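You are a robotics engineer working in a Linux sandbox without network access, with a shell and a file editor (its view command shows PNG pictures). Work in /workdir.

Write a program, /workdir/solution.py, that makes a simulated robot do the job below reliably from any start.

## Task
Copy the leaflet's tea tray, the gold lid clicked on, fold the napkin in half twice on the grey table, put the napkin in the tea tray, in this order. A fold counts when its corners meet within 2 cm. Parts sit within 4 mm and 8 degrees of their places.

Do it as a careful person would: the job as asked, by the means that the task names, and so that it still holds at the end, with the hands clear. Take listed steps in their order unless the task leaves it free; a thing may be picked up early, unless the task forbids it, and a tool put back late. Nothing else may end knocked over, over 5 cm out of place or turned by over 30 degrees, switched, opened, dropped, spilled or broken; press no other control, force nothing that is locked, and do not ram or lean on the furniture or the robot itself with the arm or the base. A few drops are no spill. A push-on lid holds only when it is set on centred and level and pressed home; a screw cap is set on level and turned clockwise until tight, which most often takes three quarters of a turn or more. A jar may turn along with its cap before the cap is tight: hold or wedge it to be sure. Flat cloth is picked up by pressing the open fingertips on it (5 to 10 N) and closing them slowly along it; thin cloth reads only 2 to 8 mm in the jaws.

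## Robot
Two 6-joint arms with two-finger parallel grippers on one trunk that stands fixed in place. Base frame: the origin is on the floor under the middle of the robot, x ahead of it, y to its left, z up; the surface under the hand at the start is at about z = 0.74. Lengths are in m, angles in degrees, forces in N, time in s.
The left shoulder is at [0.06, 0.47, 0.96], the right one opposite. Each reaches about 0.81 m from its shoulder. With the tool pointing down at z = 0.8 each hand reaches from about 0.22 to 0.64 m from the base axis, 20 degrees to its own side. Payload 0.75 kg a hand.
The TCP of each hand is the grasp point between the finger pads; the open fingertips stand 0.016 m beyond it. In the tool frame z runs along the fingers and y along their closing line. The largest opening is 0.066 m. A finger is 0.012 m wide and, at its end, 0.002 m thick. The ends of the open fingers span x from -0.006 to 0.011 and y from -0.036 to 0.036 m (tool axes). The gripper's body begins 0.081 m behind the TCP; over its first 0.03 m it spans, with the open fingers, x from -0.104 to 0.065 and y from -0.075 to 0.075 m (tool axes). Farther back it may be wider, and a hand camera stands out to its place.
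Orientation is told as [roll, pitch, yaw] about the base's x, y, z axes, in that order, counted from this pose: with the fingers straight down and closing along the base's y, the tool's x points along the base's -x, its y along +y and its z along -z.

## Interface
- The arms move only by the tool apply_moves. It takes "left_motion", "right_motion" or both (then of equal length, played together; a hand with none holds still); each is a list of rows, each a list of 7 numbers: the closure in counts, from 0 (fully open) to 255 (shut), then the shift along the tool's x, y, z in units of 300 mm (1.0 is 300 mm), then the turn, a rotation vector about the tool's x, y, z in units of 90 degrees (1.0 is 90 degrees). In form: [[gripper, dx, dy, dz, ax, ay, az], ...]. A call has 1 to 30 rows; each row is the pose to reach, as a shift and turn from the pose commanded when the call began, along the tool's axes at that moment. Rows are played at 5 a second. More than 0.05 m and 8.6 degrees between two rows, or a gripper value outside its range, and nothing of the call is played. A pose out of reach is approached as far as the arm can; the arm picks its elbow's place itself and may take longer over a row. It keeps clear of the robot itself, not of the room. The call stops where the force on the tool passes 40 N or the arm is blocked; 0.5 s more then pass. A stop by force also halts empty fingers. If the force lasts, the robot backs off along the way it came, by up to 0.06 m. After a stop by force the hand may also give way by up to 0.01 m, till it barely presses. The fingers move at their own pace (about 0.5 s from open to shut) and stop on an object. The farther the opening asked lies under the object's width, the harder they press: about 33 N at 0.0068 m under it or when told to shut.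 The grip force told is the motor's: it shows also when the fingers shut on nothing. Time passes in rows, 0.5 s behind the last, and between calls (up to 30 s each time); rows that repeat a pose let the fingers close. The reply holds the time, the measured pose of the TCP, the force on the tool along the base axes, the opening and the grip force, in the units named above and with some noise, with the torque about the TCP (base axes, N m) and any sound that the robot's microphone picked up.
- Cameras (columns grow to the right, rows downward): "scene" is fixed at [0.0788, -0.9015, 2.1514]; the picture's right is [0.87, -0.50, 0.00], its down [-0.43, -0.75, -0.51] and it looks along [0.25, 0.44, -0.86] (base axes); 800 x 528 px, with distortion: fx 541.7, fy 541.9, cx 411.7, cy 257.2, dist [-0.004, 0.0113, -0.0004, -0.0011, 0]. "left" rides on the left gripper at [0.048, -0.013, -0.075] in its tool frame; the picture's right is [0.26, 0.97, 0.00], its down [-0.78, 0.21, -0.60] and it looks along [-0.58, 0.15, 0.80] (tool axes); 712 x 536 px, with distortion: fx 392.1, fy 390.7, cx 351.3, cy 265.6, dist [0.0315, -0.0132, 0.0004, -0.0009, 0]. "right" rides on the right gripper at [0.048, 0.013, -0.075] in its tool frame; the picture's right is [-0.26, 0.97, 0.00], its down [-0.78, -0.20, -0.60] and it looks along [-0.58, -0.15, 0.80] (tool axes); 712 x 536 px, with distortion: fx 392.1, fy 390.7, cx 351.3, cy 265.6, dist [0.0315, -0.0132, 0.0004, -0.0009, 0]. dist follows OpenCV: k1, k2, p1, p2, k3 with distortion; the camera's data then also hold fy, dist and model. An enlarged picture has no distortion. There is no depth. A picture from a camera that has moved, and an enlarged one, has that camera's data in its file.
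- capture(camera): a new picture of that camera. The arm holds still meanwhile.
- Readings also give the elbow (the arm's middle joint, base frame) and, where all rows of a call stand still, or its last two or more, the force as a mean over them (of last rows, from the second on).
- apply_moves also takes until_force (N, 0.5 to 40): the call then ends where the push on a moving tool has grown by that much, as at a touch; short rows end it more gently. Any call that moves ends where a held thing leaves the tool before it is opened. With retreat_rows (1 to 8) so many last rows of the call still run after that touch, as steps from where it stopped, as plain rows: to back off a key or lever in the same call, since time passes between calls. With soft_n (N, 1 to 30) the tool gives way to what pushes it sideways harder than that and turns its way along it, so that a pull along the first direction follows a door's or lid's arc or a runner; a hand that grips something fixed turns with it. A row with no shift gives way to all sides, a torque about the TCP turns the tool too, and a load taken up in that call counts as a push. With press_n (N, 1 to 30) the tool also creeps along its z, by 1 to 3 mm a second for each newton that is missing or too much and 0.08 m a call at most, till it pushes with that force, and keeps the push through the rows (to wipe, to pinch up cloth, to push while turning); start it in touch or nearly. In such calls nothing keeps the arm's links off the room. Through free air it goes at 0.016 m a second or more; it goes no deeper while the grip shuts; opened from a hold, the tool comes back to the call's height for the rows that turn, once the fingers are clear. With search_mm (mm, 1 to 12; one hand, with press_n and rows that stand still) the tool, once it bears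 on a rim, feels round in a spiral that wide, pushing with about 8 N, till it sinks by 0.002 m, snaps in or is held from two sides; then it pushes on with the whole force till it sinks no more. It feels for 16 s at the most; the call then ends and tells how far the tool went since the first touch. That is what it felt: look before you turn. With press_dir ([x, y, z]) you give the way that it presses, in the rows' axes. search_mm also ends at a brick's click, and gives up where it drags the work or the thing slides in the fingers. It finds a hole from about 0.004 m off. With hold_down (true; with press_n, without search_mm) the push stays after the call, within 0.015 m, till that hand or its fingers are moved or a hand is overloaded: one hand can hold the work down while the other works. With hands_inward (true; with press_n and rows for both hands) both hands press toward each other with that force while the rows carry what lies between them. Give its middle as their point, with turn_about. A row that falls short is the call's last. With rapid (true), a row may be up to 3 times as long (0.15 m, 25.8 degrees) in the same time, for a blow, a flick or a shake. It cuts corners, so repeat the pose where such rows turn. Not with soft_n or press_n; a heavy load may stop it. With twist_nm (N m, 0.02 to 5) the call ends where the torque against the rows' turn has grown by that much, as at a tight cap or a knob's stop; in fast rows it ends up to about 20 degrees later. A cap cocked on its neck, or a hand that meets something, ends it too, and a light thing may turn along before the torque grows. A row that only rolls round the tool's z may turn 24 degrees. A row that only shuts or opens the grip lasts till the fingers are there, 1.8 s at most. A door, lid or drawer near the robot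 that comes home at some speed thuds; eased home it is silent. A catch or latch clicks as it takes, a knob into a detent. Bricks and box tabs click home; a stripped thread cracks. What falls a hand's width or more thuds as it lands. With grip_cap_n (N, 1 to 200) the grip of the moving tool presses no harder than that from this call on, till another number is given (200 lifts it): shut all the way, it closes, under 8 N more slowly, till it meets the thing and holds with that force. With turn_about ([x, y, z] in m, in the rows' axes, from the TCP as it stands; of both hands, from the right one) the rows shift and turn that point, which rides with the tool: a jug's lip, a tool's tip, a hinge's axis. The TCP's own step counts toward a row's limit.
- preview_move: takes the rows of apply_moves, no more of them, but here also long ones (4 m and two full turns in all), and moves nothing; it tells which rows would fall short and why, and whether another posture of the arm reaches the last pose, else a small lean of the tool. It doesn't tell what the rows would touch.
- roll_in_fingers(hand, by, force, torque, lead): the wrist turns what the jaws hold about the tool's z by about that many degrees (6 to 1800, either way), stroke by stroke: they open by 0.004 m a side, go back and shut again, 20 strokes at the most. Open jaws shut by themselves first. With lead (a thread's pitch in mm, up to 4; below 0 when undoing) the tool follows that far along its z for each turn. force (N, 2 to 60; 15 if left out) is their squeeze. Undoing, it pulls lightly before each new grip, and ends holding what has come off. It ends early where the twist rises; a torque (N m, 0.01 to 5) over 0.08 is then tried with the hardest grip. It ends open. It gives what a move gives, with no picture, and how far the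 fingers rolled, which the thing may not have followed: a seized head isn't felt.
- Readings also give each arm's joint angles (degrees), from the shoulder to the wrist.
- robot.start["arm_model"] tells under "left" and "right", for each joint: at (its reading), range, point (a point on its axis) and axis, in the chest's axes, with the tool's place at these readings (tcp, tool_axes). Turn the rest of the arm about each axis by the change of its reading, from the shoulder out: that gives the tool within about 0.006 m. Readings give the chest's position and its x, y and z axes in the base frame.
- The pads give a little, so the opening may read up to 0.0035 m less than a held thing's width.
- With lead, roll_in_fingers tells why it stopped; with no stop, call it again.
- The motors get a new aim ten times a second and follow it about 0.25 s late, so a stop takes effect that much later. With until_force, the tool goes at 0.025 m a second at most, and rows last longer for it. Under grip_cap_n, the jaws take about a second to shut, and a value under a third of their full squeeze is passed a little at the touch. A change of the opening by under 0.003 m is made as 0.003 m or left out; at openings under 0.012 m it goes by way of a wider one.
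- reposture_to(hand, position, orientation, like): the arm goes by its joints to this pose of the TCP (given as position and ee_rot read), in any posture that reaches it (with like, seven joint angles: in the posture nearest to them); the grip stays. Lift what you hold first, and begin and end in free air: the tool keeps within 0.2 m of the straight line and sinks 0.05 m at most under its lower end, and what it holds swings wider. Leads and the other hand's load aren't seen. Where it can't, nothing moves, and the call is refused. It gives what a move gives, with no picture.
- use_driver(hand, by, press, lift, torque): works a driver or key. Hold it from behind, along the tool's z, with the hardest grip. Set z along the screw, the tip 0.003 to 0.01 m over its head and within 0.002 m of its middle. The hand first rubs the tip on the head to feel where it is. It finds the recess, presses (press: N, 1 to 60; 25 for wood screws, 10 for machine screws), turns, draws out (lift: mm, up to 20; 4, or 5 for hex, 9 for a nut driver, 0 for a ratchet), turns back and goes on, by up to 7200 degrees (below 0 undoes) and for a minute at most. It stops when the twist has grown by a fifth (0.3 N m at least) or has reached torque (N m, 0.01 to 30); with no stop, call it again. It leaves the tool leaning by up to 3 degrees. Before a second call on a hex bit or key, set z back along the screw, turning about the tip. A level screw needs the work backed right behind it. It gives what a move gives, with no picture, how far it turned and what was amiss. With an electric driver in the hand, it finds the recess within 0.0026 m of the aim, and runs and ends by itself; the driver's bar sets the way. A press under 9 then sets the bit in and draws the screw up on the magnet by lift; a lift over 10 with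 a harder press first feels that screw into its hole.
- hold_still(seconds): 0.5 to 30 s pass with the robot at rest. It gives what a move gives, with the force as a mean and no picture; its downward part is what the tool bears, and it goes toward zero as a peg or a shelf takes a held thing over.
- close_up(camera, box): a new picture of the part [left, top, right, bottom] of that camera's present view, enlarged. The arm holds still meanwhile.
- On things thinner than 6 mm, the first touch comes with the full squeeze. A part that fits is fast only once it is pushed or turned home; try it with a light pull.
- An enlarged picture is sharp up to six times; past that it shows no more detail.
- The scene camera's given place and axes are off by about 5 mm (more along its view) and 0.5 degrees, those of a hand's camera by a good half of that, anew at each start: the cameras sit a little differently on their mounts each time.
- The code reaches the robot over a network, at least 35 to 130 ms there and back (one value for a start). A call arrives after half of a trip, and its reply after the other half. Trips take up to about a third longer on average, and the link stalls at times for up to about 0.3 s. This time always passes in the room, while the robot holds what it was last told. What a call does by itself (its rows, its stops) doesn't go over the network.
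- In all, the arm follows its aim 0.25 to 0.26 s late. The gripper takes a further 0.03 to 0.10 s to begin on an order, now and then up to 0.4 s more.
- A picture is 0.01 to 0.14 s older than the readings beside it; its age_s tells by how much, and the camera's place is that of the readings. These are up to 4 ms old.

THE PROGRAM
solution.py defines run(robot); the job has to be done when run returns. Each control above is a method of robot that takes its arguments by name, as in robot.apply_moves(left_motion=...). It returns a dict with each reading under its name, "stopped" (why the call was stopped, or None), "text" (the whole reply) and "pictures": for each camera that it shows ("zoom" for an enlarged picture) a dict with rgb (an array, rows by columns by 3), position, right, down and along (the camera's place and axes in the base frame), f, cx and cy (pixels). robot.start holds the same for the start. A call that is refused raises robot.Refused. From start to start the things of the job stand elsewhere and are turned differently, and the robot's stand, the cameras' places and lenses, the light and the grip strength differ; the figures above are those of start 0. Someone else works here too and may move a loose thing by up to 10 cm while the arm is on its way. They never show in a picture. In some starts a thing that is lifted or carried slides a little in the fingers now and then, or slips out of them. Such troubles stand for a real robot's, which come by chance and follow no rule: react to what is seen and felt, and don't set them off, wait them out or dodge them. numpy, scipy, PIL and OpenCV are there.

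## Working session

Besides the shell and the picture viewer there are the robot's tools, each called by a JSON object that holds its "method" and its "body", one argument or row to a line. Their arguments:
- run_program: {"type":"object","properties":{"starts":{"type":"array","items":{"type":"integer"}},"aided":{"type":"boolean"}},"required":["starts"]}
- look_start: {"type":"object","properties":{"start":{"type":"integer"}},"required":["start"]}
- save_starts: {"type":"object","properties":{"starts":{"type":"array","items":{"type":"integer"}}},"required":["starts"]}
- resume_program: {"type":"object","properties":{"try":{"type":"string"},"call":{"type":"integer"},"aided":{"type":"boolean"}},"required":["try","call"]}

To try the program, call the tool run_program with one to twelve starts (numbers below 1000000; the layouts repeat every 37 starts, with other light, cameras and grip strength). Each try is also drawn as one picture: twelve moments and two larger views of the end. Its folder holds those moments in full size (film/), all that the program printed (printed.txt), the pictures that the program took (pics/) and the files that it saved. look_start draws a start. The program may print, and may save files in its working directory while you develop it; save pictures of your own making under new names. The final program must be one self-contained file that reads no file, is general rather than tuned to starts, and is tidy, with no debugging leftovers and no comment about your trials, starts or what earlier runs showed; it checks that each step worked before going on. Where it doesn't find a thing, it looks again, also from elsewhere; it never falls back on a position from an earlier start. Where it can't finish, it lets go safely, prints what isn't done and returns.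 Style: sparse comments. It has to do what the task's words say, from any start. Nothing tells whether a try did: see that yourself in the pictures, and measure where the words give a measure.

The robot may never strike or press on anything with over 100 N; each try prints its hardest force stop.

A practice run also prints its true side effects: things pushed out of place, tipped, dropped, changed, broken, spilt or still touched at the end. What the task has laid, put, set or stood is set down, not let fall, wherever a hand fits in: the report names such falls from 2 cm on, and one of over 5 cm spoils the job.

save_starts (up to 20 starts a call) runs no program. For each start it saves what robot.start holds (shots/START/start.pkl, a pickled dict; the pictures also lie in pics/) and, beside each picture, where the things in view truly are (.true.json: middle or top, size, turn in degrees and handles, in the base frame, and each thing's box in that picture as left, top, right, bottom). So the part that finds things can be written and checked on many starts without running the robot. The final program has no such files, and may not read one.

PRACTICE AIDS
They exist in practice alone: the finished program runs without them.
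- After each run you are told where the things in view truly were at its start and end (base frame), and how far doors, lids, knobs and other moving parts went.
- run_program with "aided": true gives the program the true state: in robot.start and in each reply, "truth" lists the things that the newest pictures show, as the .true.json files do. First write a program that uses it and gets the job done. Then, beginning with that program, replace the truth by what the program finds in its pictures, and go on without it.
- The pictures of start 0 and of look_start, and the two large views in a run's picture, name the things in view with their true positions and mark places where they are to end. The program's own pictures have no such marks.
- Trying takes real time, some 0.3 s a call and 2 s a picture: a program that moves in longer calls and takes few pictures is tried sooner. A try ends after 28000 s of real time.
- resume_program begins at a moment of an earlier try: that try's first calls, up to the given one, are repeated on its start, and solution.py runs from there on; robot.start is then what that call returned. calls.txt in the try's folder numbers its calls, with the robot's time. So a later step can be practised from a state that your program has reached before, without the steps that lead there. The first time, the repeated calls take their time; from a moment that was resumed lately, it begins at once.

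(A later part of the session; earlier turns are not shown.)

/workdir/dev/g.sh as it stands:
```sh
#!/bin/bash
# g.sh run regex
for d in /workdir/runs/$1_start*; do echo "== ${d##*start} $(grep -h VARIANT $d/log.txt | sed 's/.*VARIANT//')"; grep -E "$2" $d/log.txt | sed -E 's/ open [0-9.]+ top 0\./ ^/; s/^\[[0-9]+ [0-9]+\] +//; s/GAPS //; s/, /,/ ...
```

```bash
cd /workdir && ls dev/t_*.py runs | tr '\n' ' ' | cut -c1-3000; echo; cat dev/t_t.py; cat src/c_arm.py
```

```text
dev/t_cl.py dev/t_ctl.py dev/t_data.py dev/t_e.py dev/t_fold.py dev/t_m.py dev/t_m1.py dev/t_mid.py dev/t_n.py dev/t_p.py dev/t_pinch.py dev/t_q.py dev/t_r.py dev/t_s.py dev/t_t.py dev/t_tray.py dev/t_u.py dev/t_v.py dev/t_w.py dev/t_x.py dev/t_y.py dev/t_z.py  runs: 002_start1 004_start1 005_start1 006_start12 006_start3 007_start16 007_start27 008_start1 008_start27 009_start12 009_start15 009_start16 009_start18 009_start2 009_start26 009_start7 009_start9 010_start1 010_start15 010_start2 010_start9 011_start1 011_start15 011_start2 012_start1 012_start15 012_start2 012_start27 013_start12 013_start23 013_start25 013_start6 014_start12 014_start23 014_start25 014_start6 016_start123 016_start160 016_start197 016_start234 016_start271 016_start49 016_start86 017_start12 017_start123 017_start160 017_start197 017_start234 017_start271 017_start49 017_start86 018_start12 018_start123 018_start160 018_start197 018_start234 018_start271 018_start49 018_start86 019_start12 019_start123 019_start160 019_start197 019_start234 019_start271 019_start49 019_start86 020_start12 020_start123 020_start160 020_start197 020_start234 020_start271 020_start49 020_start86 021_start12 021_start123 021_start160 021_start197 021_start234 021_start271 021_start49 021_start86 022_start12 022_start123 022_start160 022_start197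 022_start234 022_start271 022_start308 022_start345 022_start49 022_start86 023_start12 023_start123 023_start160 023_start197 023_start234 023_start271 023_start49 023_start86 024_start12 024_start123 024_start160 024_start197 024_start234 024_start271 024_start49 024_start86 025_start12 025_start123 025_start160 025_start197 025_start234 025_start271 025_start308 025_start345 025_start49 025_start86 026_start12 026_start123 026_start160 026_start197 026_start234 026_start271 026_start308 026_start345 026_start49 026_start86 027_start12 027_start123 027_start160 027_start197 027_start234 027_start271 027_start308 027_start345 027_start49 027_start86 028_start12 028_start123 028_start160 028_start197 028_start234 028_start271 028_start308 028_start345 028_start49 028_start86 029_start12 029_start123 029_start160 029_start197 029_start234 029_start271 029_start308 029_start345 029_start49 029_start86 030_start12 030_start123 030_start160 030_start197 030_start234 030_start271 030_start308 030_start345 030_start49 030_start86 031_start12 031_start123 031_start160 031_start197 031_start234 031_start271 031_start308 031_start345 031_start49 031_start86 032_start12 032_start123 032_start160 032_start197 032_start234 032_start271 032_start308 032_start345 032_start49 032_start86 

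HANG=.157
X=np.array([1.,0]); Y=np.array([0,1.])
def st(a,tag,P): LOG(tag,a.side,'off',((tips(a)-P)*1000).round(1),'roll %.1f'%np.degrees(a.pose()[1][2,1]),'op',a.read('opening'),a.read('wrist_force'))
def press(arms,force):
    aim={a:a.pressing_aim(force[a]) for a in arms}
    return play({a:list(np.linspace(a.aim,aim[a],4)[1:])+[aim[a]] for a in arms})
def shut(robot,arms,op,force,shift=None,step=.0052):
    for _ in range(5):
        press(arms,force); w0=max(a.read('opening') for a in arms)
        ws=np.r_[np.linspace(w0,.014,2+int(max(w0-.014,0)/step))[1:] if w0>.018 else [],0]
        rows={a.side+'_motion':[[float(255*(1-w/.066)),*(np.zeros(3) if shift is None else forward(a.side,a.aim)[1].T@shift*(w0-w)/2/.3).tolist(),0,0,0] for w in ws] for a in arms}
        r=arms[0].note(robot.apply_moves(**rows))
        if not r['stopped']: break
        for a in arms: a.guess_aim(); a.open_to(min(x.read('opening') for x in arms))
    for a in arms:
        a.open_to(0)
        if shift is not None: p,ax=forward(a.side,a.aim); a.aim=inverse(a.side,p+shift*w0/2,ax)
def mpinch(robot,P,AX,op,force,z=CLOTH_Z,shift=None,step=.0052):
    arms=list(P)
    for a in arms: a.open_to(op)
    go(arms,[{a:(at(P[a],z+.03),AX[a]) for a in arms},{a:(at(P[a],z+.009),AX[a]) for a in arms}],.015)
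    for a in arms: a.settle(at(P[a],z+.007)-AX[a]@PINCH,AX[a],.0012,2)
    go(arms,[{a:(at(P[a],CLOTH_Z+.002),AX[a]) for a in arms}],.003)
    shut(robot,arms,op,force if isinstance(force,dict) else {a:force for a in arms},shift,step)
    for a in arms: st(a,'PINCH',at(P[a],CLOTH_Z)); a.floor=tips(a)[2]-.001-.005*abs(AX[a][2,0])
    arms[0].look(); nap(robot,'  pinched'); gaps(robot,'  pinched')
    T={a:tips(a)[:2] for a in arms}
    go(arms,[{a:(at(T[a],CLOTH_Z+.02),AX[a]) for a in arms}],.006)
    for a in arms: a.resync()
    return T

def lay(robot,arms,end,AX,back,L,prof,speed,tilt,tag,sweep=.024):
    n=np.cross(at(back,0),UP); prof=np.array(prof+[(L,.014+.004*(tag=='2'))])
    def one(a,s,z,t=0): return tilted(a,at(end[a]+(L-s)*back,a.floor+z),turn(n*np.radians(t))@AX[a],back,True)
    def pose(s,z,t=0): return {a:one(a,s,z,t) for a in arms}
    go(arms,[pose(0,prof[0,1]+.02),pose(0,prof[0,1])],.012)
    if tag=='2':
        zoom_at(robot,at(end[arms[0]]+.15*back+.07*X,.82),.13); gaps(robot,tag+' hang'); nap(robot,'  ')
    else: arms[0].look(); nap(robot,'  1 hang')
    for a in arms: say(a,'  hang')
    run=np.r_[0,np.cumsum(norm(np.diff(prof,axis=0)))]; k=int(np.ceil((run[-1]-.012)/speed))
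    d=np.r_[np.linspace(0,run[-1]-.012,k+1)[1:],run[-1]-.003,run[-1]]
    ps=[pose(np.interp(x,run,prof[:,0]),np.interp(x,run,prof[:,1]),tilt*max(2*x/run[-1]-1,0)) for x in d]
    aims={a:a.aims_for([a.drawn_in(p[a][0]-p[a][1]@PINCH,p[a][1]) for p in ps]) for a in arms}
    t0=arms[0].readings['time']
    r=arms[0].note(robot.apply_moves(**{a.side+'_motion':[a.row_for(q) for q in aims[a]] for a in arms},rapid=True))
    LOG('  lay rows',len(ps),'time',round(r['time']-t0,2))
    for a in arms:
        a.aim=aims[a][-1]
        if r['stopped']: a.guess_aim()
    for a in arms[:1+(tag=='2')]: a.look(); say(a,'  laid')
    gaps(robot,tag+' laid')
    for a in arms: a.open_to(.018)
    play({a:[a.aim] for a in arms})
    go(arms,[pose(L+sweep,.018+.006*(tag=='2'),tilt),pose(L+sweep+.004,.04)],.008)
    for a in arms: a.open_to(.066); a.resync()
def tilted(a,T,ax,d,quiet=False):
    n=np.cross(UP,at(d,0))
    for t in sorted(range(-60,61,1),key=abs):
        r=turn(n*np.radians(t))@ax
        if a.reaches(T-r@PINCH,r,.004): return T,r
    LOG('   no tilt reaches',a.side,T.round(3))
    return T,ax
def outline_from(b,arm,points,heading,o=None):
    pts=np.c_[points,[CLOTH_Z]*len(points)]; mid=pts.mean(0); view=arm.view; best=None
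    room=cv2.distanceTransform(view.clear.astype(np.uint8),cv2.DIST_L2,3)
    for distance in (.16,.2,.25,.3,.36,.42):
        for sw in range(-120,121,15):
            pose=b.view_pose(arm,mid,distance,sw)
            if not pose: continue
            eye,axes=compose(pose,arm.camera); local=(pts-eye)@axes
            spots=np.clip(local[:,:2]/np.maximum(local[:,2:],.01)*view.f+view.centre,0,np.array(room.shape[::-1])-1).astype(int)
            margin=(room[spots[:,1],spots[:,0]]*norm(local)/view.f).min()
            cost=max(.025-margin,0)*200+(norm(local)/unit(eye-pts)[:,2]).max()*5+abs(arm.bearing(mid)+sw-heading)/150
            if best is None or cost<best[0]: best=cost,pose,distance,sw,margin
    LOG('  view',arm.side,best[2:])
    arm.open_to(.066); b.travel(arm,best[1]); arm.resync(); o=o or Outline(b); o.add(arm.look()); return o
def refine(o,cs,mid):
    out=[]
    for c in cs:
        near=o.rim[norm(o.rim-c)<.04]; f=near[np.argmax(near@(c-mid))] if len(near) else None
        if f is not None and len(o.unseen) and np.any(norm(o.unseen-f)<.008): f=None
        LOG('  corner',None if f is None else ((f-c)*1000).round()); out.append(c if f is None else f)
    return np.array(out)


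def fold1(robot,b,speed,xe=.47,y0=.078,centre=0):
    N=Napkin(b); R,L=b.right,b.left
    c=N.survey([(.45,.1),(.45,-.1)]).corners(); LOG('corners',(c*1000).round().tolist()); nap(robot,'truth')
    u=unit(c[1]+c[2]-c[0]-c[3]); v=np.array([-u[1],u[0]]); hd=np.degrees(np.arctan2(u[1],u[0]))
    arms=[R,L]; S={R:1,L:-1}; C={R:c[:2],L:c[2:]}; P={}
    AX={a:hand_axes(hd+S[a]*90,14) for a in arms}
    b.park(L); b.park(R)
    for a in arms: C[a]=refine(outline_from(b,a,C[a],hd+S[a]*90),C[a],c.mean(0)); P[a]=C[a].mean(0)+S[a]*.015*v
    skew=(C[R][1]-C[R][0]+C[L][0]-C[L][1])@unit(P[L]-P[R])/2; LOG('skew',skew)
    T=mpinch(robot,P,AX,.053,7); half=norm(T[L]-T[R])/2
    go(arms,[{a:tilted(a,at(T[a],.74+HANG+.03),AX[a],X) for a in arms}],.012)
    lay(robot,arms,{a:np.array([xe,y0-S[a]*half]) for a in arms},{a:hand_axes(S[a]*90,14) for a in arms},-X,.215,[(0,.165),(.085,.151),(.125,.122),(.17,.072)],speed,8,'1')
    b.park(R); b.park(L); mid=np.array([xe-.07,y0]); zoom_at(robot,at(mid,.75),.16); gaps(robot,'FOLD 1'); nap(robot,'  ')
    o=outline_from(b,R,mid+box_corners((-.086,-.172),(.086,-.02)),30); b.park(R); outline_from(b,L,mid+box_corners((-.086,-.02),(.086,.172)),0,o)
    c=o.corners(); LOG('corners',(c*1000).round().tolist(),'unseen',len(o.unseen))
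    v=unit(c[2]+c[3]-c[0]-c[1]); u=np.array([v[1],-v[0]]); hd=np.degrees(np.arctan2(u[1],u[0]))
    m=(c[1]+c[2])/2; band=(o.rim[abs((o.rim-m)@v)<.03]-m)@u; far=np.median(band[band>-.08]); near=np.median(band[band<-.08]); LOG('  edges',far,near)
    ends=(o.rim[abs((o.rim-m)@u-near-.02)<.015]-m)@v; side=(ends.max()+ends.min())/2+centre; LOG('  side',side)
    return m+u*near+v*side,m+u*far,u,v,hd

def main(robot):
    b=prepare(robot); R,L=b.right,b.left; arms=[R,L]; S={R:1,L:-1}
    rng=np.random.default_rng(int(abs(robot.start['pictures'].get('scene',{'position':[.1]})['position'][0])*1e4)+7)
    lean=33; ninset=.0075; inset=.016; centre=0; sweep2=.02
    depth=rng.choice([.034,.04,.045]); roll=rng.choice([0,2.5,4]); op=.053
    speed=rng.choice([.014,.03,.05,.08])
    LOG('VARIANT speed',speed,'depth',depth,'roll',roll)
    near,far,u,v,hd=fold1(robot,b,speed,centre=centre)
    P={R:near+u*ninset,L:far-u*inset}; AX={R:hand_axes(hd,lean),L:hand_axes(hd,6)}; LOG('P',[(P[a]*1000).round() for a in arms])
    for a in (L,R): b.travel(a,(at(P[a],.80)-AX[a]@PINCH,AX[a])); a.resync(); a.look()
    T=mpinch(robot,P,AX,op,{R:7,L:9},CLOTH_Z+.008); half=norm(T[L]-T[R])/2; mid=(T[L]+T[R])/2
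    go(arms,[{a:(at(T[a],.785),AX[a]) for a in arms}],.012)
    go(arms,[{a:tilted(a,at(T[a]+.02*Y,.74+HANG+.035),AX[a],Y) for a in arms}],.012)
    lay(robot,arms,{a:np.array([mid[0]-S[a]*half,-.045]) for a in arms},{R:hand_axes(0,lean),L:hand_axes(0,8)},Y,.225,[(0,.166),(.085,.152),(.125,.125),(.17,.075)],speed,0,'2',sweep=sweep2)
    go(arms,[{a:(tips(a)+[0,-S[a]*.05,.03],a.pose()[1]) for a in arms}],.02)
    b.park(R); b.park(L); mid=np.array([mid[0],.025]); zoom_at(robot,at(mid,.75),.11); gaps(robot,'FOLD 2'); nap(robot,'  ')
    transfer(robot,b,mid,depth,roll)
def transfer(robot,b,mid,depth,tilt,lift=.04):
    R=b.right
    o=outline_from(b,R,mid+box_corners((-.1,-.1),(.1,.1)),60); c=o.corners(); LOG('corners',(c*1000).round().tolist(),'unseen',len(o.unseen))
    u=unit(c[1]-c[0]); v=np.array([-u[1],u[0]]); hd=np.degrees(np.arctan2(u[1],u[0])); E=(c[0]+c[1])/2
    band=(o.rim[abs((o.rim-E)@u)<.02]-E)@v; E=E+v*np.median(band[band<.08]); op=depth+.016
    ax=turn(at(u,0)*np.radians(tilt))@hand_axes(hd,10)
    P=at(E+(depth-op/2)*v,CLOTH_Z+.003); R.open_to(op)
    b.travel(R,(P+.05*UP-ax@PINCH,ax)); R.resync(); R.look()
    go([R],[{R:(P+.016*UP,ax)}],.012); R.settle(P+.012*UP-ax@PINCH,ax,.0012,2); go([R],[{R:(P+.001*UP,ax)}],.003)
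    press([R],{R:5}); R.look(); say(R,'  pressed'); gaps(robot,'3 pressed')
    p0,a0=forward(R.side,R.aim); n=11; rows=[]; inner=tips(R)[:2]+v*op/2
    for t in np.arange(0,n+1)/n:
        rows.append([float(255*(1-op*(1-t)/.066)),*(a0.T@at(v,0)*(op/2-.002)*min(t+1.5/n,1)/.3).tolist(),0,0,0])
    R.grip=255.; R.feel(rows); say(R,'PINCH 3'); LOG('  inner moved',((tips(R)[:2]+v*R.read('opening')/2-inner)*1000).round(1)); R.look(); gaps(robot,'3 pinched'); T=tips(R)[:2]
    go([R],[{R:(at(T,.76),ax)}],.008); R.resync()
    go([R],[{R:(at(T-.01*v,.74+lift),ax)}],.012); R.look(); say(R,'  half'); zoom_at(robot,at(mid,.76),.11); gaps(robot,'3 half')
    basin=b.tray.place[:2]-.043*X; rim=b.tray.place[1]+.15; end=basin-Y*(.105-depth); roll=lambda t:turn(np.radians([t,0,0]))@hand_axes(0,10); ax=roll(max(tilt,15))
    go([R],[{R:(np.array([basin[0],min(rim+.03,T[1]-.05),.74+lift]),ax)},{R:(np.array([basin[0],rim-.06,.745+lift]),ax)}],.01); R.look(); zoom_at(robot,np.array([basin[0],rim,.76]),.12); gaps(robot,'3 rim')
    go([R],[{R:(at(end+.04*Y,.746+lift*.8),ax)},{R:(at(end,.76),roll(30))}],.01); R.look(); gaps(robot,'3 laid')
    R.set_opening(.018); go([R],[{R:(at(end-depth*Y,.775),roll(30))},{R:(at(end-(depth+.01)*Y,.82),roll(20))}],.008)
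    R.open_to(.066); R.move((R.pose()[0]+[0,-.05,.1],R.pose()[1])); R.look(); zoom_at(robot,at(basin,.75),.12); gaps(robot,'END'); nap(robot,'  ')


def hand_points(opening):
    """Points on the outside of the fingers, the camera and the gripper's body, in the tool frame."""
    points = []
    for s in (0, 0.006, 0.012, 0.02, 0.03, 0.04, 0.052, 0.065, 0.08):
        for x in np.linspace(-0.0012 - 0.36 * s, 0.0086 + 0.205 * s, 3):
            points += [(x, side * (opening / 2 + y), 0.015 - s) for side in (1, -1) for y in (0.1 * s, 0.0023 + 0.42 * s)]
    points += [(x, y, -0.07) for x in (0.035, 0.05, 0.065) for y in (-0.03, -0.01, 0.01, 0.03)]
    points += [(x, y, -0.081) for x in np.linspace(-0.104, 0.03, 7) for y in np.linspace(-0.075, 0.075, 7)]
    points += [(0.065, y, z) for y in np.linspace(-0.06, 0.06, 5) for z in (-0.081, -0.11, -0.14)]
    return np.array(points)


def body_points(kind):
    a, z = (g.ravel() for g in np.meshgrid(np.linspace(0, 2 * np.pi, 12, endpoint=False), np.linspace(0, kind.height, 4)))
    return np.c_[kind.radius * np.cos(a), kind.radius * np.sin(a), z]


class Arm:
    """One arm, moved in calibrated coordinates, with its joints' sag and friction fed forward."""

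    STILL = np.radians([0.025, 0.025, 0.035, 0.08, 0.08, 0.25])

    def __init__(self, robot, readings, side):
        self.robot, self.readings, self.side = robot, readings, side
        self.shoulder, self.outward = SHOULDER[side], 1 if side == "left" else -1
        s = self.outward
        sight = np.array([[0.256 * s, 0.967, 0], [-0.7755, 0.205 * s, -0.597], [-0.577, 0.153 * s, 0.802]]).T
        self.camera = np.array([0.048, -0.013 * s, -0.075]), turn(turn_vector(sight))
        self.bias = np.zeros(6)
        self.greys, self.grey = [], np.array([145.0, 150.0, 150.0])
        self.grip, self.held = 0.0, None
        self.aim, self.synced = None, False
        self.guess_aim()
        camera, share = View(robot.start["pictures"][side], self).fit_camera()
        if share > 0.6:
            self.camera = camera
        self.first = View(robot.start["pictures"][side], self)
        self.room = cv2.distanceTransform(self.first.clear.astype(np.uint8), cv2.DIST_L2, 3)

    def read(self, name):
        return self.readings[f"{self.side}_{name}"]

    def joints(self):
        axes = Rotation.from_euler("xyz", self.read("ee_rot"), degrees=True).as_matrix() @ DOWN_AXES
        return inverse(self.side, np.array(self.read("position")), axes)

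    def pose(self):
        return forward(self.side, self.joints() + self.bias)

    def bearing(self, place):
        return np.degrees(np.arctan2(place[1] - self.shoulder[1], place[0] - self.shoulder[0]))

    def span(self, place, axes):
        return norm(place - HAND * axes[:, 2] - self.shoulder)

    def reaches(self, place, axes, margin=0.0):
        if self.span(place, axes) > REACH - margin:
            return False
        q = inverse(self.side, place, axes)
        return bool(np.all(q > JOINT_LOW + 8 * margin) and np.all(q < JOINT_HIGH - 8 * margin))

    def drawn_in(self, place, axes):
        """The pose, pulled toward the shoulder if it is out of reach."""
        inward = at(unit((self.shoulder - place + HAND * axes[:, 2])[:2]), 0)
        for _ in range(300):
            if self.span(place, axes) < REACH - 0.001 and inverse(self.side, place, axes)[1] < JOINT_HIGH[1]:
                break
            place = place + 0.001 * inward
        return place, axes

    def tilted(self, tips, axes, toward, margin=0.004):
        """The fingertips' pose, tilted toward a direction as little as the reach needs."""
        pivot = np.cross(UP, at(toward, 0))
        turned = (turn(pivot * np.radians(angle)) @ axes for angle in sorted(range(-60, 61), key=abs))
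        return tips, next((t for t in turned if self.reaches(tips - t @ PINCH, t, margin)), axes)

    def margins(self, pose, points):
        """How far the points would show from the picture's border and the open fingers, at their own distance."""
        eye, axes = compose(pose, self.camera)
        local = (points - eye) @ axes
        spots = local[:, :2] / np.maximum(local[:, 2:], 0.01) * self.first.f + self.first.centre
        columns, rows = np.clip(spots, 0, np.array(self.room.shape[::-1]) - 1).astype(int).T
        return self.room[rows, columns] * norm(local) / self.first.f

    def note(self, reply):
        if "out of reach" in reply["text"]:
            reply["stopped"] = reply["stopped"] or "a pose was out of reach"
        self.readings.update(reply)
        return reply

    def look(self):
        view = View(self.robot.capture(camera=self.side)["pictures"][self.side], self)
        view.note_grey()
        return view

    def guess_aim(self):
        q = self.joints()
        self.aim, self.synced = q + joint_slack(q)[0], False

    def resync(self):
        """Makes the commanded pose known again; only in free air."""
        if self.synced:
            return
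        self.guess_aim()
        place, axes = forward(self.side, self.aim)
        angles = Rotation.from_matrix(axes @ DOWN_AXES).as_euler("xyz", degrees=True)
        try:
            self.note(self.robot.reposture_to(hand=self.side, position=place.tolist(), orientation=angles.tolist(),
                                              like=self.read("joint angles")))
            self.synced = True
        except self.robot.Refused:
            pass

    def line(self, stops, step=0.036, start=None):
        """Poses along straight lines through the stops, one a row, slowing down at each stop."""
        place, axes = start or self.pose()
        poses = []
        for i, (goal, goal_axes) in enumerate(stops):
            rotation = turn_vector(goal_axes @ axes.T)
            count = int(np.ceil(max(norm(goal - place) / step, np.degrees(norm(rotation)) / 6.5) + 1e-6))
            shares = np.arange(1, count + 1) / count
            if norm(goal - place) / count > (0.004 if i == len(stops) - 1 else 0.016):
                shares = np.r_[0.35 / count, shares[:-1], 1 - 0.4 / count, 1 - 0.1 / count, 1]
            poses += [self.drawn_in(place + s * (goal - place), turn(s * rotation) @ axes) for s in shares]
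            place, axes = goal, goal_axes
        return poses

    def aims_for(self, poses, trim=False):
        q = self.joints()
        sag, band = joint_slack(q)
        lead = self.aim - q - sag
        excess = (lead - np.clip(lead, -band, band)) * trim
        aims, anchor, lead = [], q, np.zeros(6)
        for place, axes in poses:
            goal = inverse(self.side, place, axes) - self.bias
            moving = abs(goal - anchor) > self.STILL
            lead = np.where(moving, np.sign(goal - anchor), lead)
            anchor = np.where(moving, goal, anchor)
            sag, band = joint_slack(goal)
            aims.append(goal + sag + band * lead + excess * (excess * lead > 0))
        return aims

    def row_for(self, aim):
        shift, axes = relative(forward(self.side, self.aim), forward(self.side, aim))
        return [self.grip, *(shift / 0.3).tolist(), *(turn_vector(axes) / (np.pi / 2)).tolist()]

    def move(self, *stops, step=0.036, **options):
        return play({self: self.aims_for(self.line(stops, step))}, **options)

    def settle(self, place, axes, within=0.0007, tries=4):
        for _ in range(tries):
            if norm(self.pose()[0] - place) < within and norm(turn_vector(axes @ self.pose()[1].T)) < 0.012:
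                break
            play({self: self.aims_for(self.line([(place, axes)], 0.012), trim=True)})

    def pressing_aim(self, force):
        """The aim at which the fingertips press straight down from where they are, driven by the shoulder alone."""
        q = self.joints()
        points, pivots = joint_axes(self.side, q + self.bias)
        sag, band = joint_slack(q)
        return q + sag - force * np.cross(pivots, self.tips() - points)[:, 2] / STIFFNESS + band * [0, 1, 0, 0, 0, 0]

    def tips(self):
        place, axes = self.pose()
        return place + axes @ PINCH

    def relax(self):
        """Stops pressing on whatever the hand touches."""
        q = self.joints()
        return play({self: [q + joint_slack(q)[0]]})

    def open_to(self, opening):
        self.grip = float(np.clip(255 * (1 - opening / FULL_OPENING), 0, 255))

    def set_opening(self, opening, **options):
        self.open_to(opening)
        return play({self: [self.aim]}, **options)

    def feel(self, rows, **options):
        """Plays rows under force control, after which the commanded pose is no longer known."""
        reply = self.note(self.robot.apply_moves(**{f"{self.side}_motion": rows}, **options))
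        self.guess_aim()
        return reply


def play(plans, **options):
    """Plays joint aims, a row each, for one arm or both."""
    arms = list(plans)
    steps = [np.array([arm.aim for arm in arms])]
    for i in range(max(len(aims) for aims in plans.values())):
        last, aims = steps[-1], np.array([plans[arm][min(i, len(plans[arm]) - 1)] for arm in arms])
        for count in range(1 + int(abs(aims - last).max() / 0.3), 99):
            between = np.linspace(last, aims, count + 1)
            changes = [relative(forward(arm.side, a[k]), forward(arm.side, b[k])) for k, arm in enumerate(arms) for a, b in zip(between, between[1:])]
            if all(norm(shift) < 0.047 and norm(turn_vector(axes)) < 0.14 for shift, axes in changes):
                break
        steps += list(between[1:])
    for begin in range(1, len(steps), 30):
        reply = send({arm: [aims[i] for aims in steps[begin:begin + 30]] for i, arm in enumerate(arms)}, **options)
        if reply["stopped"]:
            break
    return reply


def send(plans, openings=None, **options):
    """One call with the joint aims as they are, and with an opening for each row if these are given."""
    rows = {f"{arm.side}_motion": [] for arm in plans}
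    for arm, aims in plans.items():
        for i, aim in enumerate(aims):
            if openings is not None:
                arm.open_to(openings[i])
            rows[f"{arm.side}_motion"].append(arm.row_for(aim))
    reply = arm.note(arm.robot.apply_moves(**rows, **options))
    for arm, aims in plans.items():
        arm.aim = aims[-1]
        if reply["stopped"]:
            arm.guess_aim()
    return reply


def glide(stops, step):
    """Takes the fingertips of one hand, or of both in step, through stops: {arm: (fingertips, axes)}."""
    now = {arm: (arm.tips(), arm.pose()[1]) for arm in stops[0]}
    poses = {arm: [] for arm in now}
    for stop in stops:
        turns = {arm: turn_vector(stop[arm][1] @ now[arm][1].T) for arm in now}
        count = 1 + int(max(max(norm(stop[arm][0] - now[arm][0]) / step, np.degrees(norm(turns[arm])) / 4) for arm in now))
        shares = np.arange(1, count + 1) / count
        if stop is stops[-1]:
            shares = np.r_[shares[:-1], 1 - 0.4 / count, 1 - 0.1 / count, 1]
        for arm, (tips, axes) in now.items():
            for share in shares:
                turned = turn(share * turns[arm]) @ axes
                poses[arm].append(arm.drawn_in(tips + share * (stop[arm][0] - tips) - turned @ PINCH, turned))
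        now = stop
    return play({arm: arm.aims_for(poses[arm]) for arm in poses})


def press(forces):
    """Presses the fingertips straight down where they touch."""
    aims = {arm: arm.pressing_aim(force) for arm, force in forces.items()}
    return play({arm: [*np.linspace(arm.aim, aim, 4)[1:], aim] for arm, aim in aims.items()})
```

```bash
cd /workdir && dev/g.sh 026 "PINCH|pinched GAPS|2 hang|2 laid|FOLD|END" 120 | head -90; cat dev/pt.py dev/zs.py; grep -n "def " src/d_job.py src/b_see.py src/a_kin.py | cut -c1-150
```

```text
== 12  speed 0.05 depth 0.034 roll 2.5
PINCH right off [-1.1 -1.6  0.6] roll 0.2 op 0.002 [0,1.1,12.5]
PINCH left off [-0.3 -0.3  1.1] roll -0 op 0.0043 [-1.9,1.2,12.1]
pinched [[298,-9,0],[299,-9,0],[-5,-344,0],[-4,-344,0]] ^757
FOLD 1 [[3,-8,-1],[4,-9,-1],[-9,-342,0],[-8,-343,0]] ^756
PINCH right off [1.5 0.4 2.8] roll 0.1 op 0.0041 [0.1,0.6,12.5]
PINCH left off [ 2.8 -0.6  0.4] roll -0.3 op 0.0078 [-1.9,1.8,11.8]
pinched [[0,-6,-1],[0,-3,0],[-1,-304,-1],[-1,-301,0]] ^779
2 hang [[16,-3,-10],[4,4,-2],[29,-35,-11],[17,-28,-3]] ^927
2 laid [[20,6,0],[7,8,0],[33,-15,0],[20,-13,0]] ^778
FOLD 2 [[21,5,0],[7,8,0],[34,-15,0],[20,-12,0]] ^765
PINCH 3 right tips [429,-46,743] open 0.0049 F [-1.4,-5.1,9] roll 2.2
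3 pinched [[20,10,0],[6,8,0],[35,-8,0],[21,-10,0]] ^783
END [[24,14,0],[8,7,0],[37,-5,0],[21,-12,0]] ^77
== 123  speed 0.03 depth 0.045 roll 4.0
PINCH right off [ 0.8 -0.2  0.6] roll -0 op 0.0029 [-1.4,-0.3,10.4]
PINCH left off [-1.  -1.3  0.6] roll -0.2 op 0.002 [-1.6,1,13.2]
pinched [[296,-7,0],[301,-7,0],[-3,-344,0],[2,-344,0]] ^757
FOLD 1 [[2,-8,-1],[6,-8,0],[-10,-344,-1],[-6,-344,0]] ^754
PINCH right off [2.4 2.1 3.3] roll 0.6 op 0.0041 [-0.5,-3.2,12.7]
PINCH left off [-0.8 -1.2 -0.3] roll -0.2 op 0.0036 [0.5,0.3,15.6]
pinched [[5,-5,0],[2,-3,0],[-8,-304,0],[-11,-302,0]] ^769
2 hang [[14,-2,-8],[0,1,-6],[18,-38,-3],[4,-35,-1]] ^922
2 laid [[13,4,-1],[-5,13,0],[23,-13,-2],[5,-4,-1]] ^779
FOLD 2 [[13,3,-1],[-5,13,1],[23,-13,-3],[5,-3,-1]] ^782
PINCH 3 right tips [404,-34,743] open 0.0034 F [-1.4,-5.8,7.9] roll 3.5
3 pinched [[12,8,-1],[-7,14,0],[25,-8,-1],[6,-2,0]] ^777
END [[23,13,1],[0,13,0],[28,-1,0],[5,-1,-1]] ^772
== 160  speed 0.014 depth 0.034 roll 4.0
PINCH right off [1.4 1.8 1.1] roll -0.2 op 0.005 [-0.3,0.7,12.3]
PINCH left off [ 0.6 -1.3  0.9] roll 0.1 op 0.0025 [-0.3,0.7,10.5]
pinched [[297,-9,0],[300,-9,0],[-6,-344,0],[-3,-344,0]] ^757
FOLD 1 [[1,-8,-1],[4,-8,-1],[-11,-344,0],[-8,-344,0]] ^755
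PINCH right off [1.6 1.1 3.1] roll 0.2 op 0.0018 [-0.7,-5.4,11.3]
PINCH left off [ 0.3 -0.1 -0.2] roll 0.1 op 0.0072 [-1.1,0.6,13.4]
pinched [[1,-8,-1],[3,-5,0],[-8,-303,-1],[-6,-300,0]] ^773
2 hang [[4,-3,5],[10,8,-14],[6,-41,13],[12,-30,-6]] ^922
2 laid [[1,-20,0],[11,57,0],[5,-84,0],[15,-7,0]] ^775
FOLD 2 [[-2,-20,0],[11,56,0],[2,-82,0],[15,-6,0]] ^769
PINCH 3 right tips [408,-51,743] open 0.0029 F [-1.8,-5.1,7.9] roll 3.7
3 pinched [[-1,-16,0],[10,51,0],[3,-72,0],[14,-5,0]] ^781
END [[9,0,0],[13,30,0],[11,-32,0],[15,-2,0]] ^776
== 197  speed 0.03 depth 0.034 roll 0.0
PINCH right off [1.5 0.2 0.4] roll -0.4 op 0.004 [2,1.4,12]
PINCH left off [-0.8 -0.4  0.4] roll -0.3 op 0.0056 [-3.1,0.9,13.2]
pinched [[301,-7,0],[299,-7,0],[-1,-344,0],[-3,-344,0]] ^757
FOLD 1 [[2,-7,-1],[5,-8,0],[-12,-343,-1],[-9,-344,0]] ^755
PINCH right off [-0.3  2.9  2.4] roll 0.6 op 0.0071 [-0.6,-0.3,11.6]
PINCH left off [-0.8 -0.4 -0.3] roll 0.1 op 0.0034 [1.5,-2,12.5]
pinched [[-3,-14,0],[3,-5,0],[-8,-313,0],[-2,-304,0]] ^783
2 hang [[4,-6,2],[-8,5,1],[5,-23,-6],[-7,-12,-7]] ^918
2 laid [[7,-5,-1],[-11,8,1],[16,-16,-2],[-2,-3,0]] ^776
FOLD 2 [[5,-8,0],[-10,8,1],[14,-19,-1],[-1,-3,0]] ^768
PINCH 3 right tips [405,-41,743] open 0.004 F [-2.1,-5,8.3] roll -0.5
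3 pinched [[8,-2,-1],[-10,8,0],[17,-13,-2],[-1,-3,-1]] ^77
END [[15,10,-1],[-8,3,1],[22,6,-2],[-1,-1,0]] ^779
== 234  speed 0.05 depth 0.034 roll 4.0
PINCH right off [ 1.3 -0.   0.5] roll -0.3 op 0.0043 [0.7,-0.2,10.7]
PINCH left off [ 0.5 -1.3  1.2] roll 0.3 op 0.0046 [-1.4,-0.1,12.7]
pinched [[297,-7,0],[300,-7,0],[-4,-344,0],[-1,-344,0]] ^757
FOLD 1 [[2,-9,-1],[7,-9,0],[-6,-344,-1],[-1,-344,0]] ^756
PINCH right off [-0.4  0.   2.7] roll -0.1 op 0.0062 [-0.1,1.4,11.5]
PINCH left off [-0.1 -1.1  0.5] roll -0 op 0.0038 [-0.8,0.7,12.5]
pinched [[3,-9,-1],[6,-8,0],[2,-302,-1],[5,-301,0]] ^784
2 hang [[10,0,-7],[1,-1,-12],[14,-32,3],[5,-33,-2]] ^921
2 laid [[15,0,0],[-6,18,1],[27,-20,-1],[6,-2,0]] ^782
FOLD 2 [[15,1,0],[-6,18,1],[27,-19,-1],[6,-2,0]] ^775
PINCH 3 right tips [408,-50,743] open 0.0036 F [-1.7,-5.1,9.1] roll 3.5
3 pinched [[26,21,0],[-7,17,0],[40,3,0],[7,-1,0]] ^775
END [[52,70,-18],[-3,18,0],[62,51,-19],[7,-1,-1]] ^774
== 271  speed 0.014 depth 0.034 roll 0.0
PINCH right off [ 0.6 -0.3  0.2] roll -0.2 op 0.002 [1,0.9,11.2]
PINCH left off [ 2.4 -2.1  0.6] roll -0.1 op 0.0042 [-1.9,0.2,11.5]
pinched [[296,-10,0],[300,-10,0],[-7,-344,0],[-3,-344,0]] ^757
FOLD 1 [[5,-8,0],[5,-8,0],[-13,-343,0],[-13,-343,0]] ^755
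PINCH right off [0.6 3.7 2.4] roll 0.9 op 0.0039 [-0.4,-0.5,10.3]
PINCH left off [-0.  -0.2 -0.4] roll 0.2 op 0.0042 [-2.8,2.9,9.4]
pinched [[-1,-10,0],[2,-4,0],[-9,-310,0],[-6,-304,0]] ^776
2 hang [[7,-2,2],[-7,6,0],[26,-53,-7],[12,-45,-9]] ^918
2 laid [[7,-5,1],[0,17,-1],[23,-51,0],[16,-29,-2]] ^773
FOLD 2 [[7,-6,2],[0,18,0],[23,-53,0],[16,-29,-2]] ^765
PINCH 3 right tips [423,-39,743] open 0.0034 F [-2.2,-5.4,7.3] roll -0.3
3 pinched [[11,0,0],[-4,42,0],[35,-42,0],[20,0,0]] ^77
END [[22,9,0],[2,9,1],[36,-4,-1],[16,-4,0]] ^774
== 308  speed 0.05 depth 0.04 roll 4.0
PINCH right off [0.3 0.7 0.9] roll -0.3 op 0.0036 [-1.4,-0.1,11.8]
PINCH left off [-1.1 -1.1  1.3] roll -0.2 op 0.005 [-1,-0.2,10.4]
pinched [[299,-8,0],[300,-8,0],[-3,-344,0],[-2,-344,0]] ^757
FOLD 1 [[5,-8,0],[6,-9,0],[-8,-343,0],[-7,-344,0]] ^755
PINCH right off [1.7 1.1 2.9] roll -0.2 op 0.0068 [0.5,2.1,11.9]
import sys,pickle,re,subprocess
# pt.py out cols width crop RUN starts "from-tag" count [cams]: the pictures from the log line with that tag on
out,cols,w,crop,run,starts,tag,count=sys.argv[1:9]; cams=sys.argv[9] if len(sys.argv)>9 else 'lrz'; spec=[]
for s in starts.split(','):
    n=[int(l[1:].split()[0]) for l in open(f'/workdir/runs/{run}_start{s}/log.txt') if re.search(tag,l)]
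    if not n: continue
    L=pickle.load(open(f'/workdir/runs/{run}_start{s}/log.pkl','rb'))
    ns=[d['n'] for name,kw,d,l in L if name in('capture','close_up') and d.get('n',0)>=n[0] and any(c[0] in cams for c in d['pictures'])][:int(count)]
    spec.append(f'{run}_{s}:'+','.join(map(str,ns)))
subprocess.run(['python','/workdir/dev/pk.py',out,cols,w,crop]+spec)
# zs.py out run idx[,idx] [cols width]: the idx-th zoom pictures of every start of a run
import sys,glob
from PIL import Image,ImageDraw
out,run,idx=sys.argv[1:4]; cols=int(sys.argv[4]) if len(sys.argv)>4 else 5; W=int(sys.argv[5]) if len(sys.argv)>5 else 390; H=W*2//3
ims=[]
for i in map(int,idx.split(',')):
    for d in sorted(glob.glob(f'/workdir/runs/{run}_start*')):
        z=sorted(glob.glob(d+'/pics/*_zoom.png'))
        im=Image.open(z[i]).convert('RGB').resize((W,H)) if -len(z)<=i<len(z) else Image.new('RGB',(W,H))
        ImageDraw.Draw(im).text((4,4),d.split('start')[-1]+' #%d'%i,fill=(0,0,255)); ims.append(im)
m=Image.new('RGB',(cols*W,-(-len(ims)//cols)*H))
for i,im in enumerate(ims): m.paste(im,(i%cols*W,i//cols*H))
m.save(out,quality=88)
src/d_job.py:6:def clearance(points, things):
src/d_job.py:21:    def __init__(self, kind, local):
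src/d_job.py:24:    def seen_from(self, tool):
src/d_job.py:29:    def tool_for(self, place, axis, axes):
src/d_job.py:38:    def __init__(self, robot):
src/d_job.py:44:    def calibrate(self):
src/d_job.py:47:    def doubt(self, arm):
src/d_job.py:52:    def obstacles(self, but=None):
src/d_job.py:55:    def free(self, pose):
src/d_job.py:61:    def route(self, arm, goal, margin=0.014):
src/d_job.py:79:    def travel(self, arm, goal):
src/d_job.py:89:    def check_hold(self, arm):
src/d_job.py:95:    def rest_pose(arm, z=0.95):
src/d_job.py:98:    def park(self, arm):
src/d_job.py:103:    def view_pose(arm, point, distance, swivel=0):
src/d_job.py:113:    def notice(self, view, low, high):
src/d_job.py:139:    def search(self, arm, low, high, found, distance=0.36):
src/d_job.py:159:    def find_tray(self):
src/d_job.py:177:    def see_tray(self, view, slack=1.0):
src/d_job.py:181:        def edges(place, axes, eye):
src/d_job.py:195:    def grasp_pose(kind, place, heading, lean):
src/d_job.py:199:    def grasp_costs(self, arm, kind, place, lean, opening, things):
src/d_job.py:214:    def plan(self, arm, thing, goals):
src/d_job.py:229:    def spots(self, arm, thing):
src/d_job.py:242:    def napkin_depth(self, place):
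src/d_job.py:246:    def see_held(self, view, slack=1.0):
src/d_job.py:257:    def take(self, arm, thing, goals):
src/d_job.py:306:    def let_go(self, arm, extra):
src/d_job.py:317:    def set_down(self, arm, place, axes):
src/d_job.py:333:    def seat(self, arm, seat, drop, axes):
src/d_job.py:377:    def install(self, kind, seat, drop):
src/d_job.py:380:                def found():
src/d_job.py:395:    def lay_tray(self):
src/d_job.py:405:    def begin(self):
src/b_see.py:7:    def __init__(self, name, profile, rings, grasp, looks):
src/b_see.py:15:    def radius_at(self, heights):
src/b_see.py:18:    def depth(self, place, axis, points):
src/b_see.py:25:    def hides(self, place, axis, points, eye, margin):
src/b_see.py:31:    def edges(self, place, axes, eye):
src/b_see.py:82:def box_corners(low, high):
src/b_see.py:86:def tray_edges(place, axes, eye):
src/b_see.py:103:def finger_edges(opening):
src/b_see.py:120:    def __init__(self, place, axes, share=0.0, count=0, in_view=0.0):
src/b_see.py:131:    def __init__(self, picture, arm):
src/b_see.py:142:    def update(self):
src/b_see.py:152:    def project(self, points):
src/b_see.py:156:    def sample(self, pixels):
src/b_see.py:160:    def shows(self, pixels):
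src/b_see.py:164:    def unhidden(self, points, things, margin=0.002):
src/b_see.py:171:    def steps_across(self, pixels, normals, reach, tint):
src/b_see.py:186:    def fit(self, edges, place, axes, spread, things=(), tint=None, pivot=0.0):
src/b_see.py:227:    def fit_part(self, kind, place, axis, spread, things=()):
src/b_see.py:230:    def fit_tray(self, place, axes, spread, things=()):
src/b_see.py:233:    def fit_camera(self):
src/b_see.py:241:    def from_above(self, z, low, high, cell):
src/b_see.py:248:    def likely_places(self, outlines, z, low, high, cell, blur, count):
src/b_see.py:269:    def likely_parts(self, kind, low, high, count):
src/b_see.py:275:    def note_grey(self):
src/b_see.py:283:    def colours_on(self, fit, radii, height):
src/b_see.py:289:    def looks(self, kind, fit):
src/b_see.py:296:    def resembles(self, kind, fit):
src/b_see.py:300:    def find_parts(self, kinds, low, high, doubt, things=()):
src/b_see.py:318:    def resembles_roughly(self, kind, place):
src/b_see.py:322:    def find_tray(self, doubt):
src/b_see.py:334:    def __init__(self, kind, z=TABLE_Z):
src/b_see.py:339:    def seen(self, view, fit):
src/b_see.py:343:    def last_seen(self):
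src/b_see.py:350:def calibrate(arms, things):
src/a_kin.py:22:def norm(v):
src/a_kin.py:26:def unit(v):
src/a_kin.py:30:def at(xy, z):
src/a_kin.py:34:def cross(a, b):
src/a_kin.py:38:def compose(outer, inner):
src/a_kin.py:42:def relative(frame, pose):
src/a_kin.py:46:def swing(a, b):
src/a_kin.py:52:def axes_about(axis):
src/a_kin.py:56:def turn(vector):
src/a_kin.py:60:def turn_vector(matrix):
src/a_kin.py:64:def about_y(a):
src/a_kin.py:68:def about_z(a):
src/a_kin.py:72:def hand_axes(heading, lean=0.0, spin=0.0):
src/a_kin.py:78:def forward(side, q):
src/a_kin.py:85:def joint_axes(side, q):
src/a_kin.py:95:def inverse(side, place, axes):
src/a_kin.py:105:def joint_slack(q):
```

```bash
cd /workdir && cat runs/032_start86/log.txt | sed -n 1,40p | cut -c1-200; ls runs/032_start86/pics | tr '\n' ' '
```

```text
[0 0] VARIANT {'op': 0.044, 'e': 0.0015, 'F': 7, 'tilt': 20, 'rel': 0.02, 'sweep': 0.03}
[15 28] left sees tray 0.83 444
[25 44] corners [[288.0, -74.0], [626.0, -74.0], [620.0, 264.0], [282.0, 268.0]]
[30 53]   corners left [[2.0, -2.0], [0.0, -4.0]]
[32 57]   corners right [[-2.0, -2.0], [-2.0, 0.0]]
[41 78] PINCH 1 [(0.0054, np.float64(0.7411)), (0.002, np.float64(0.7403))]
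[60 126] SPUN GAPS [[-8, -5, -1], [-8, -6, 0], [-343, -2, -1], [-343, -3, 0]] open 0.52 top 0.755
[67 142] corners [[260.0, -78.0], [606.0, -68.0], [602.0, 94.0], [254.0, 80.0]]
[67 142]    [[604, 90, 742], [261, 88, 741], [253, 82, 741], [596, 85, 741]] 0.52 0.755 {}
[70 150]   edge left [-3.8 12.5]
[71 150]   edge right [0.2 0. ]
[78 157]   pressed left seen 0.6 roll 0.7
[79 157]   pressed right seen 2.6 roll 0.1
[79 157] 2 pressed GAPS [[-8, -5, -1], [-8, -7, -1], [-339, -4, -1], [-339, -6, -1]] open 0.52 top 0.755
[81 165] PINCH 2 [0.0041, 0.0017] behind 0.0 1.0
[81 165]   rel [[4.0, 11.0, 5.0], [0.0, 10.0, -4.0]] [0.0041, 0.0017]
[86 173] 2 mid GAPS [[-8, -5, 0], [-1, 0, -11], [-123, -17, 132], [-116, -12, 121]] open 0.27 top 0.886
[86 173]   rel [[3.0, 11.0, 7.0], [2.0, 11.0, -4.0]] [0.0031, 0.0017]
[86 173]   far [[508.0, 90.0], [522.0, -54.0]] [[513.0, 95.0], [505.0, 90.0]]
[88 178] 2 laid GAPS [[-8, -5, -1], [-5, -1, -9], [-35, -16, 20], [-32, -12, 12]] open 0.25 top 0.774
[88 178]   tips [[2.0, 1.0], [-5.0, 2.0]] [[-6.2, 3.7, 0.6], [-6.6, -5.3, 4.8]]
[88 178]   rel [[5.0, 12.0, 6.0], [-0.0, 11.0, -3.0]] [0.0031, 0.0017]
[92 183] 2 free GAPS [[-9, -5, 0], [-68, -6, -8], [17, -8, 14], [-42, -9, 6]] open 0.27 top 0.785
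[97 194] 2 spread GAPS [[-7, -7, -1], [-19, -13, 4], [20, -2, 11], [8, -8, 16]] open 0.28 top 0.771
[102 204] FOLD 2 GAPS [[-7, -7, -1], [-19, -13, 4], [20, -2, 11], [8, -8, 16]] open 0.28 top 0.771
[102 204]    [[508, 101, 742], [528, 99, 753], [509, 86, 757], [501, 94, 741]] 0.28 0.771 {}
[112 229] SPUN 2 GAPS [[0, -10, -1], [-4, -23, 3], [15, 14, 11], [11, 1, 15]] open 0.29 top 0.771
[114 234] corners [[270.0, 12.0], [414.0, -60.0], [490.0, 110.0], [358.0, 174.0]] unseen 22
[121 246] 3 pressed GAPS [[0, -10, -1], [-4, -23, 3], [15, 14, 11], [11, 1, 15]] open 0.29 top 0.771
[122 249] PINCH 3 0.0099
[123 249] 3 pinched GAPS [[0, -10, -1], [-5, -25, 6], [17, 17, 9], [12, 2, 16]] open 0.26 top 0.77
[127 258] 3 rim GAPS [[4, -9, 0], [2, -24, 6], [8, 17, 10], [6, 2, 16]] open 0.24 top 0.815
[129 263] 3 laid GAPS [[3, -6, 0], [1, -29, 6], [7, 16, 11], [5, -7, 17]] open 0.25 top 0.782
[134 270] END GAPS [[3, -5, 0], [-2, -35, 3], [7, 12, 13], [2, -18, 16]] open 0.27 top 0.775
[134 270]    [[312, -225, 747], [319, -213, 760], [317, -248, 763], [315, -230, 747]] 0.27 0.775 {}
000_left.json 000_left.png 000_right.json 000_right.png 000_scene.json 000_scene.png 005_right.json 005_right.png 007_right.json 007_right.png 010_right.json 010_right.png 012_left.json 012_left.png 015_left.json 015_left.png 019_left.json 019_left.png 022_left.json 022_left.png 026_right.json 026_right.png 030_left.json 030_left.png 032_left.json 032_left.png 036_left.json 036_left.png 038_left.json 038_left.png 041_right.json 041_right.png 079_zoom.json 079_zoom.png 081_right.json 081_right.png 084_right.json 084_right.png 088_left.json 088_left.png 091_left.json 091_left.png 093_right.json 093_right.png 100_left.json 100_left.png 101_right.json 101_right.png 104_left.json 104_left.png 108_left.json 108_left.png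 110_right.json 110_right.png 112_left.json 112_left.png 114_left.json 114_left.png 117_left.json 117_left.png 123_left.json 123_left.png 129_zoom.json 129_zoom.png 141_zoom.json 141_zoom.png 143_right.json 143_right.png 151_right.json 151_right.png 153_right.json 153_right.png 158_right.json 158_right.png 160_right.json 160_right.png 164_right.json 164_right.png 165_zoom.json 165_zoom.png 
```

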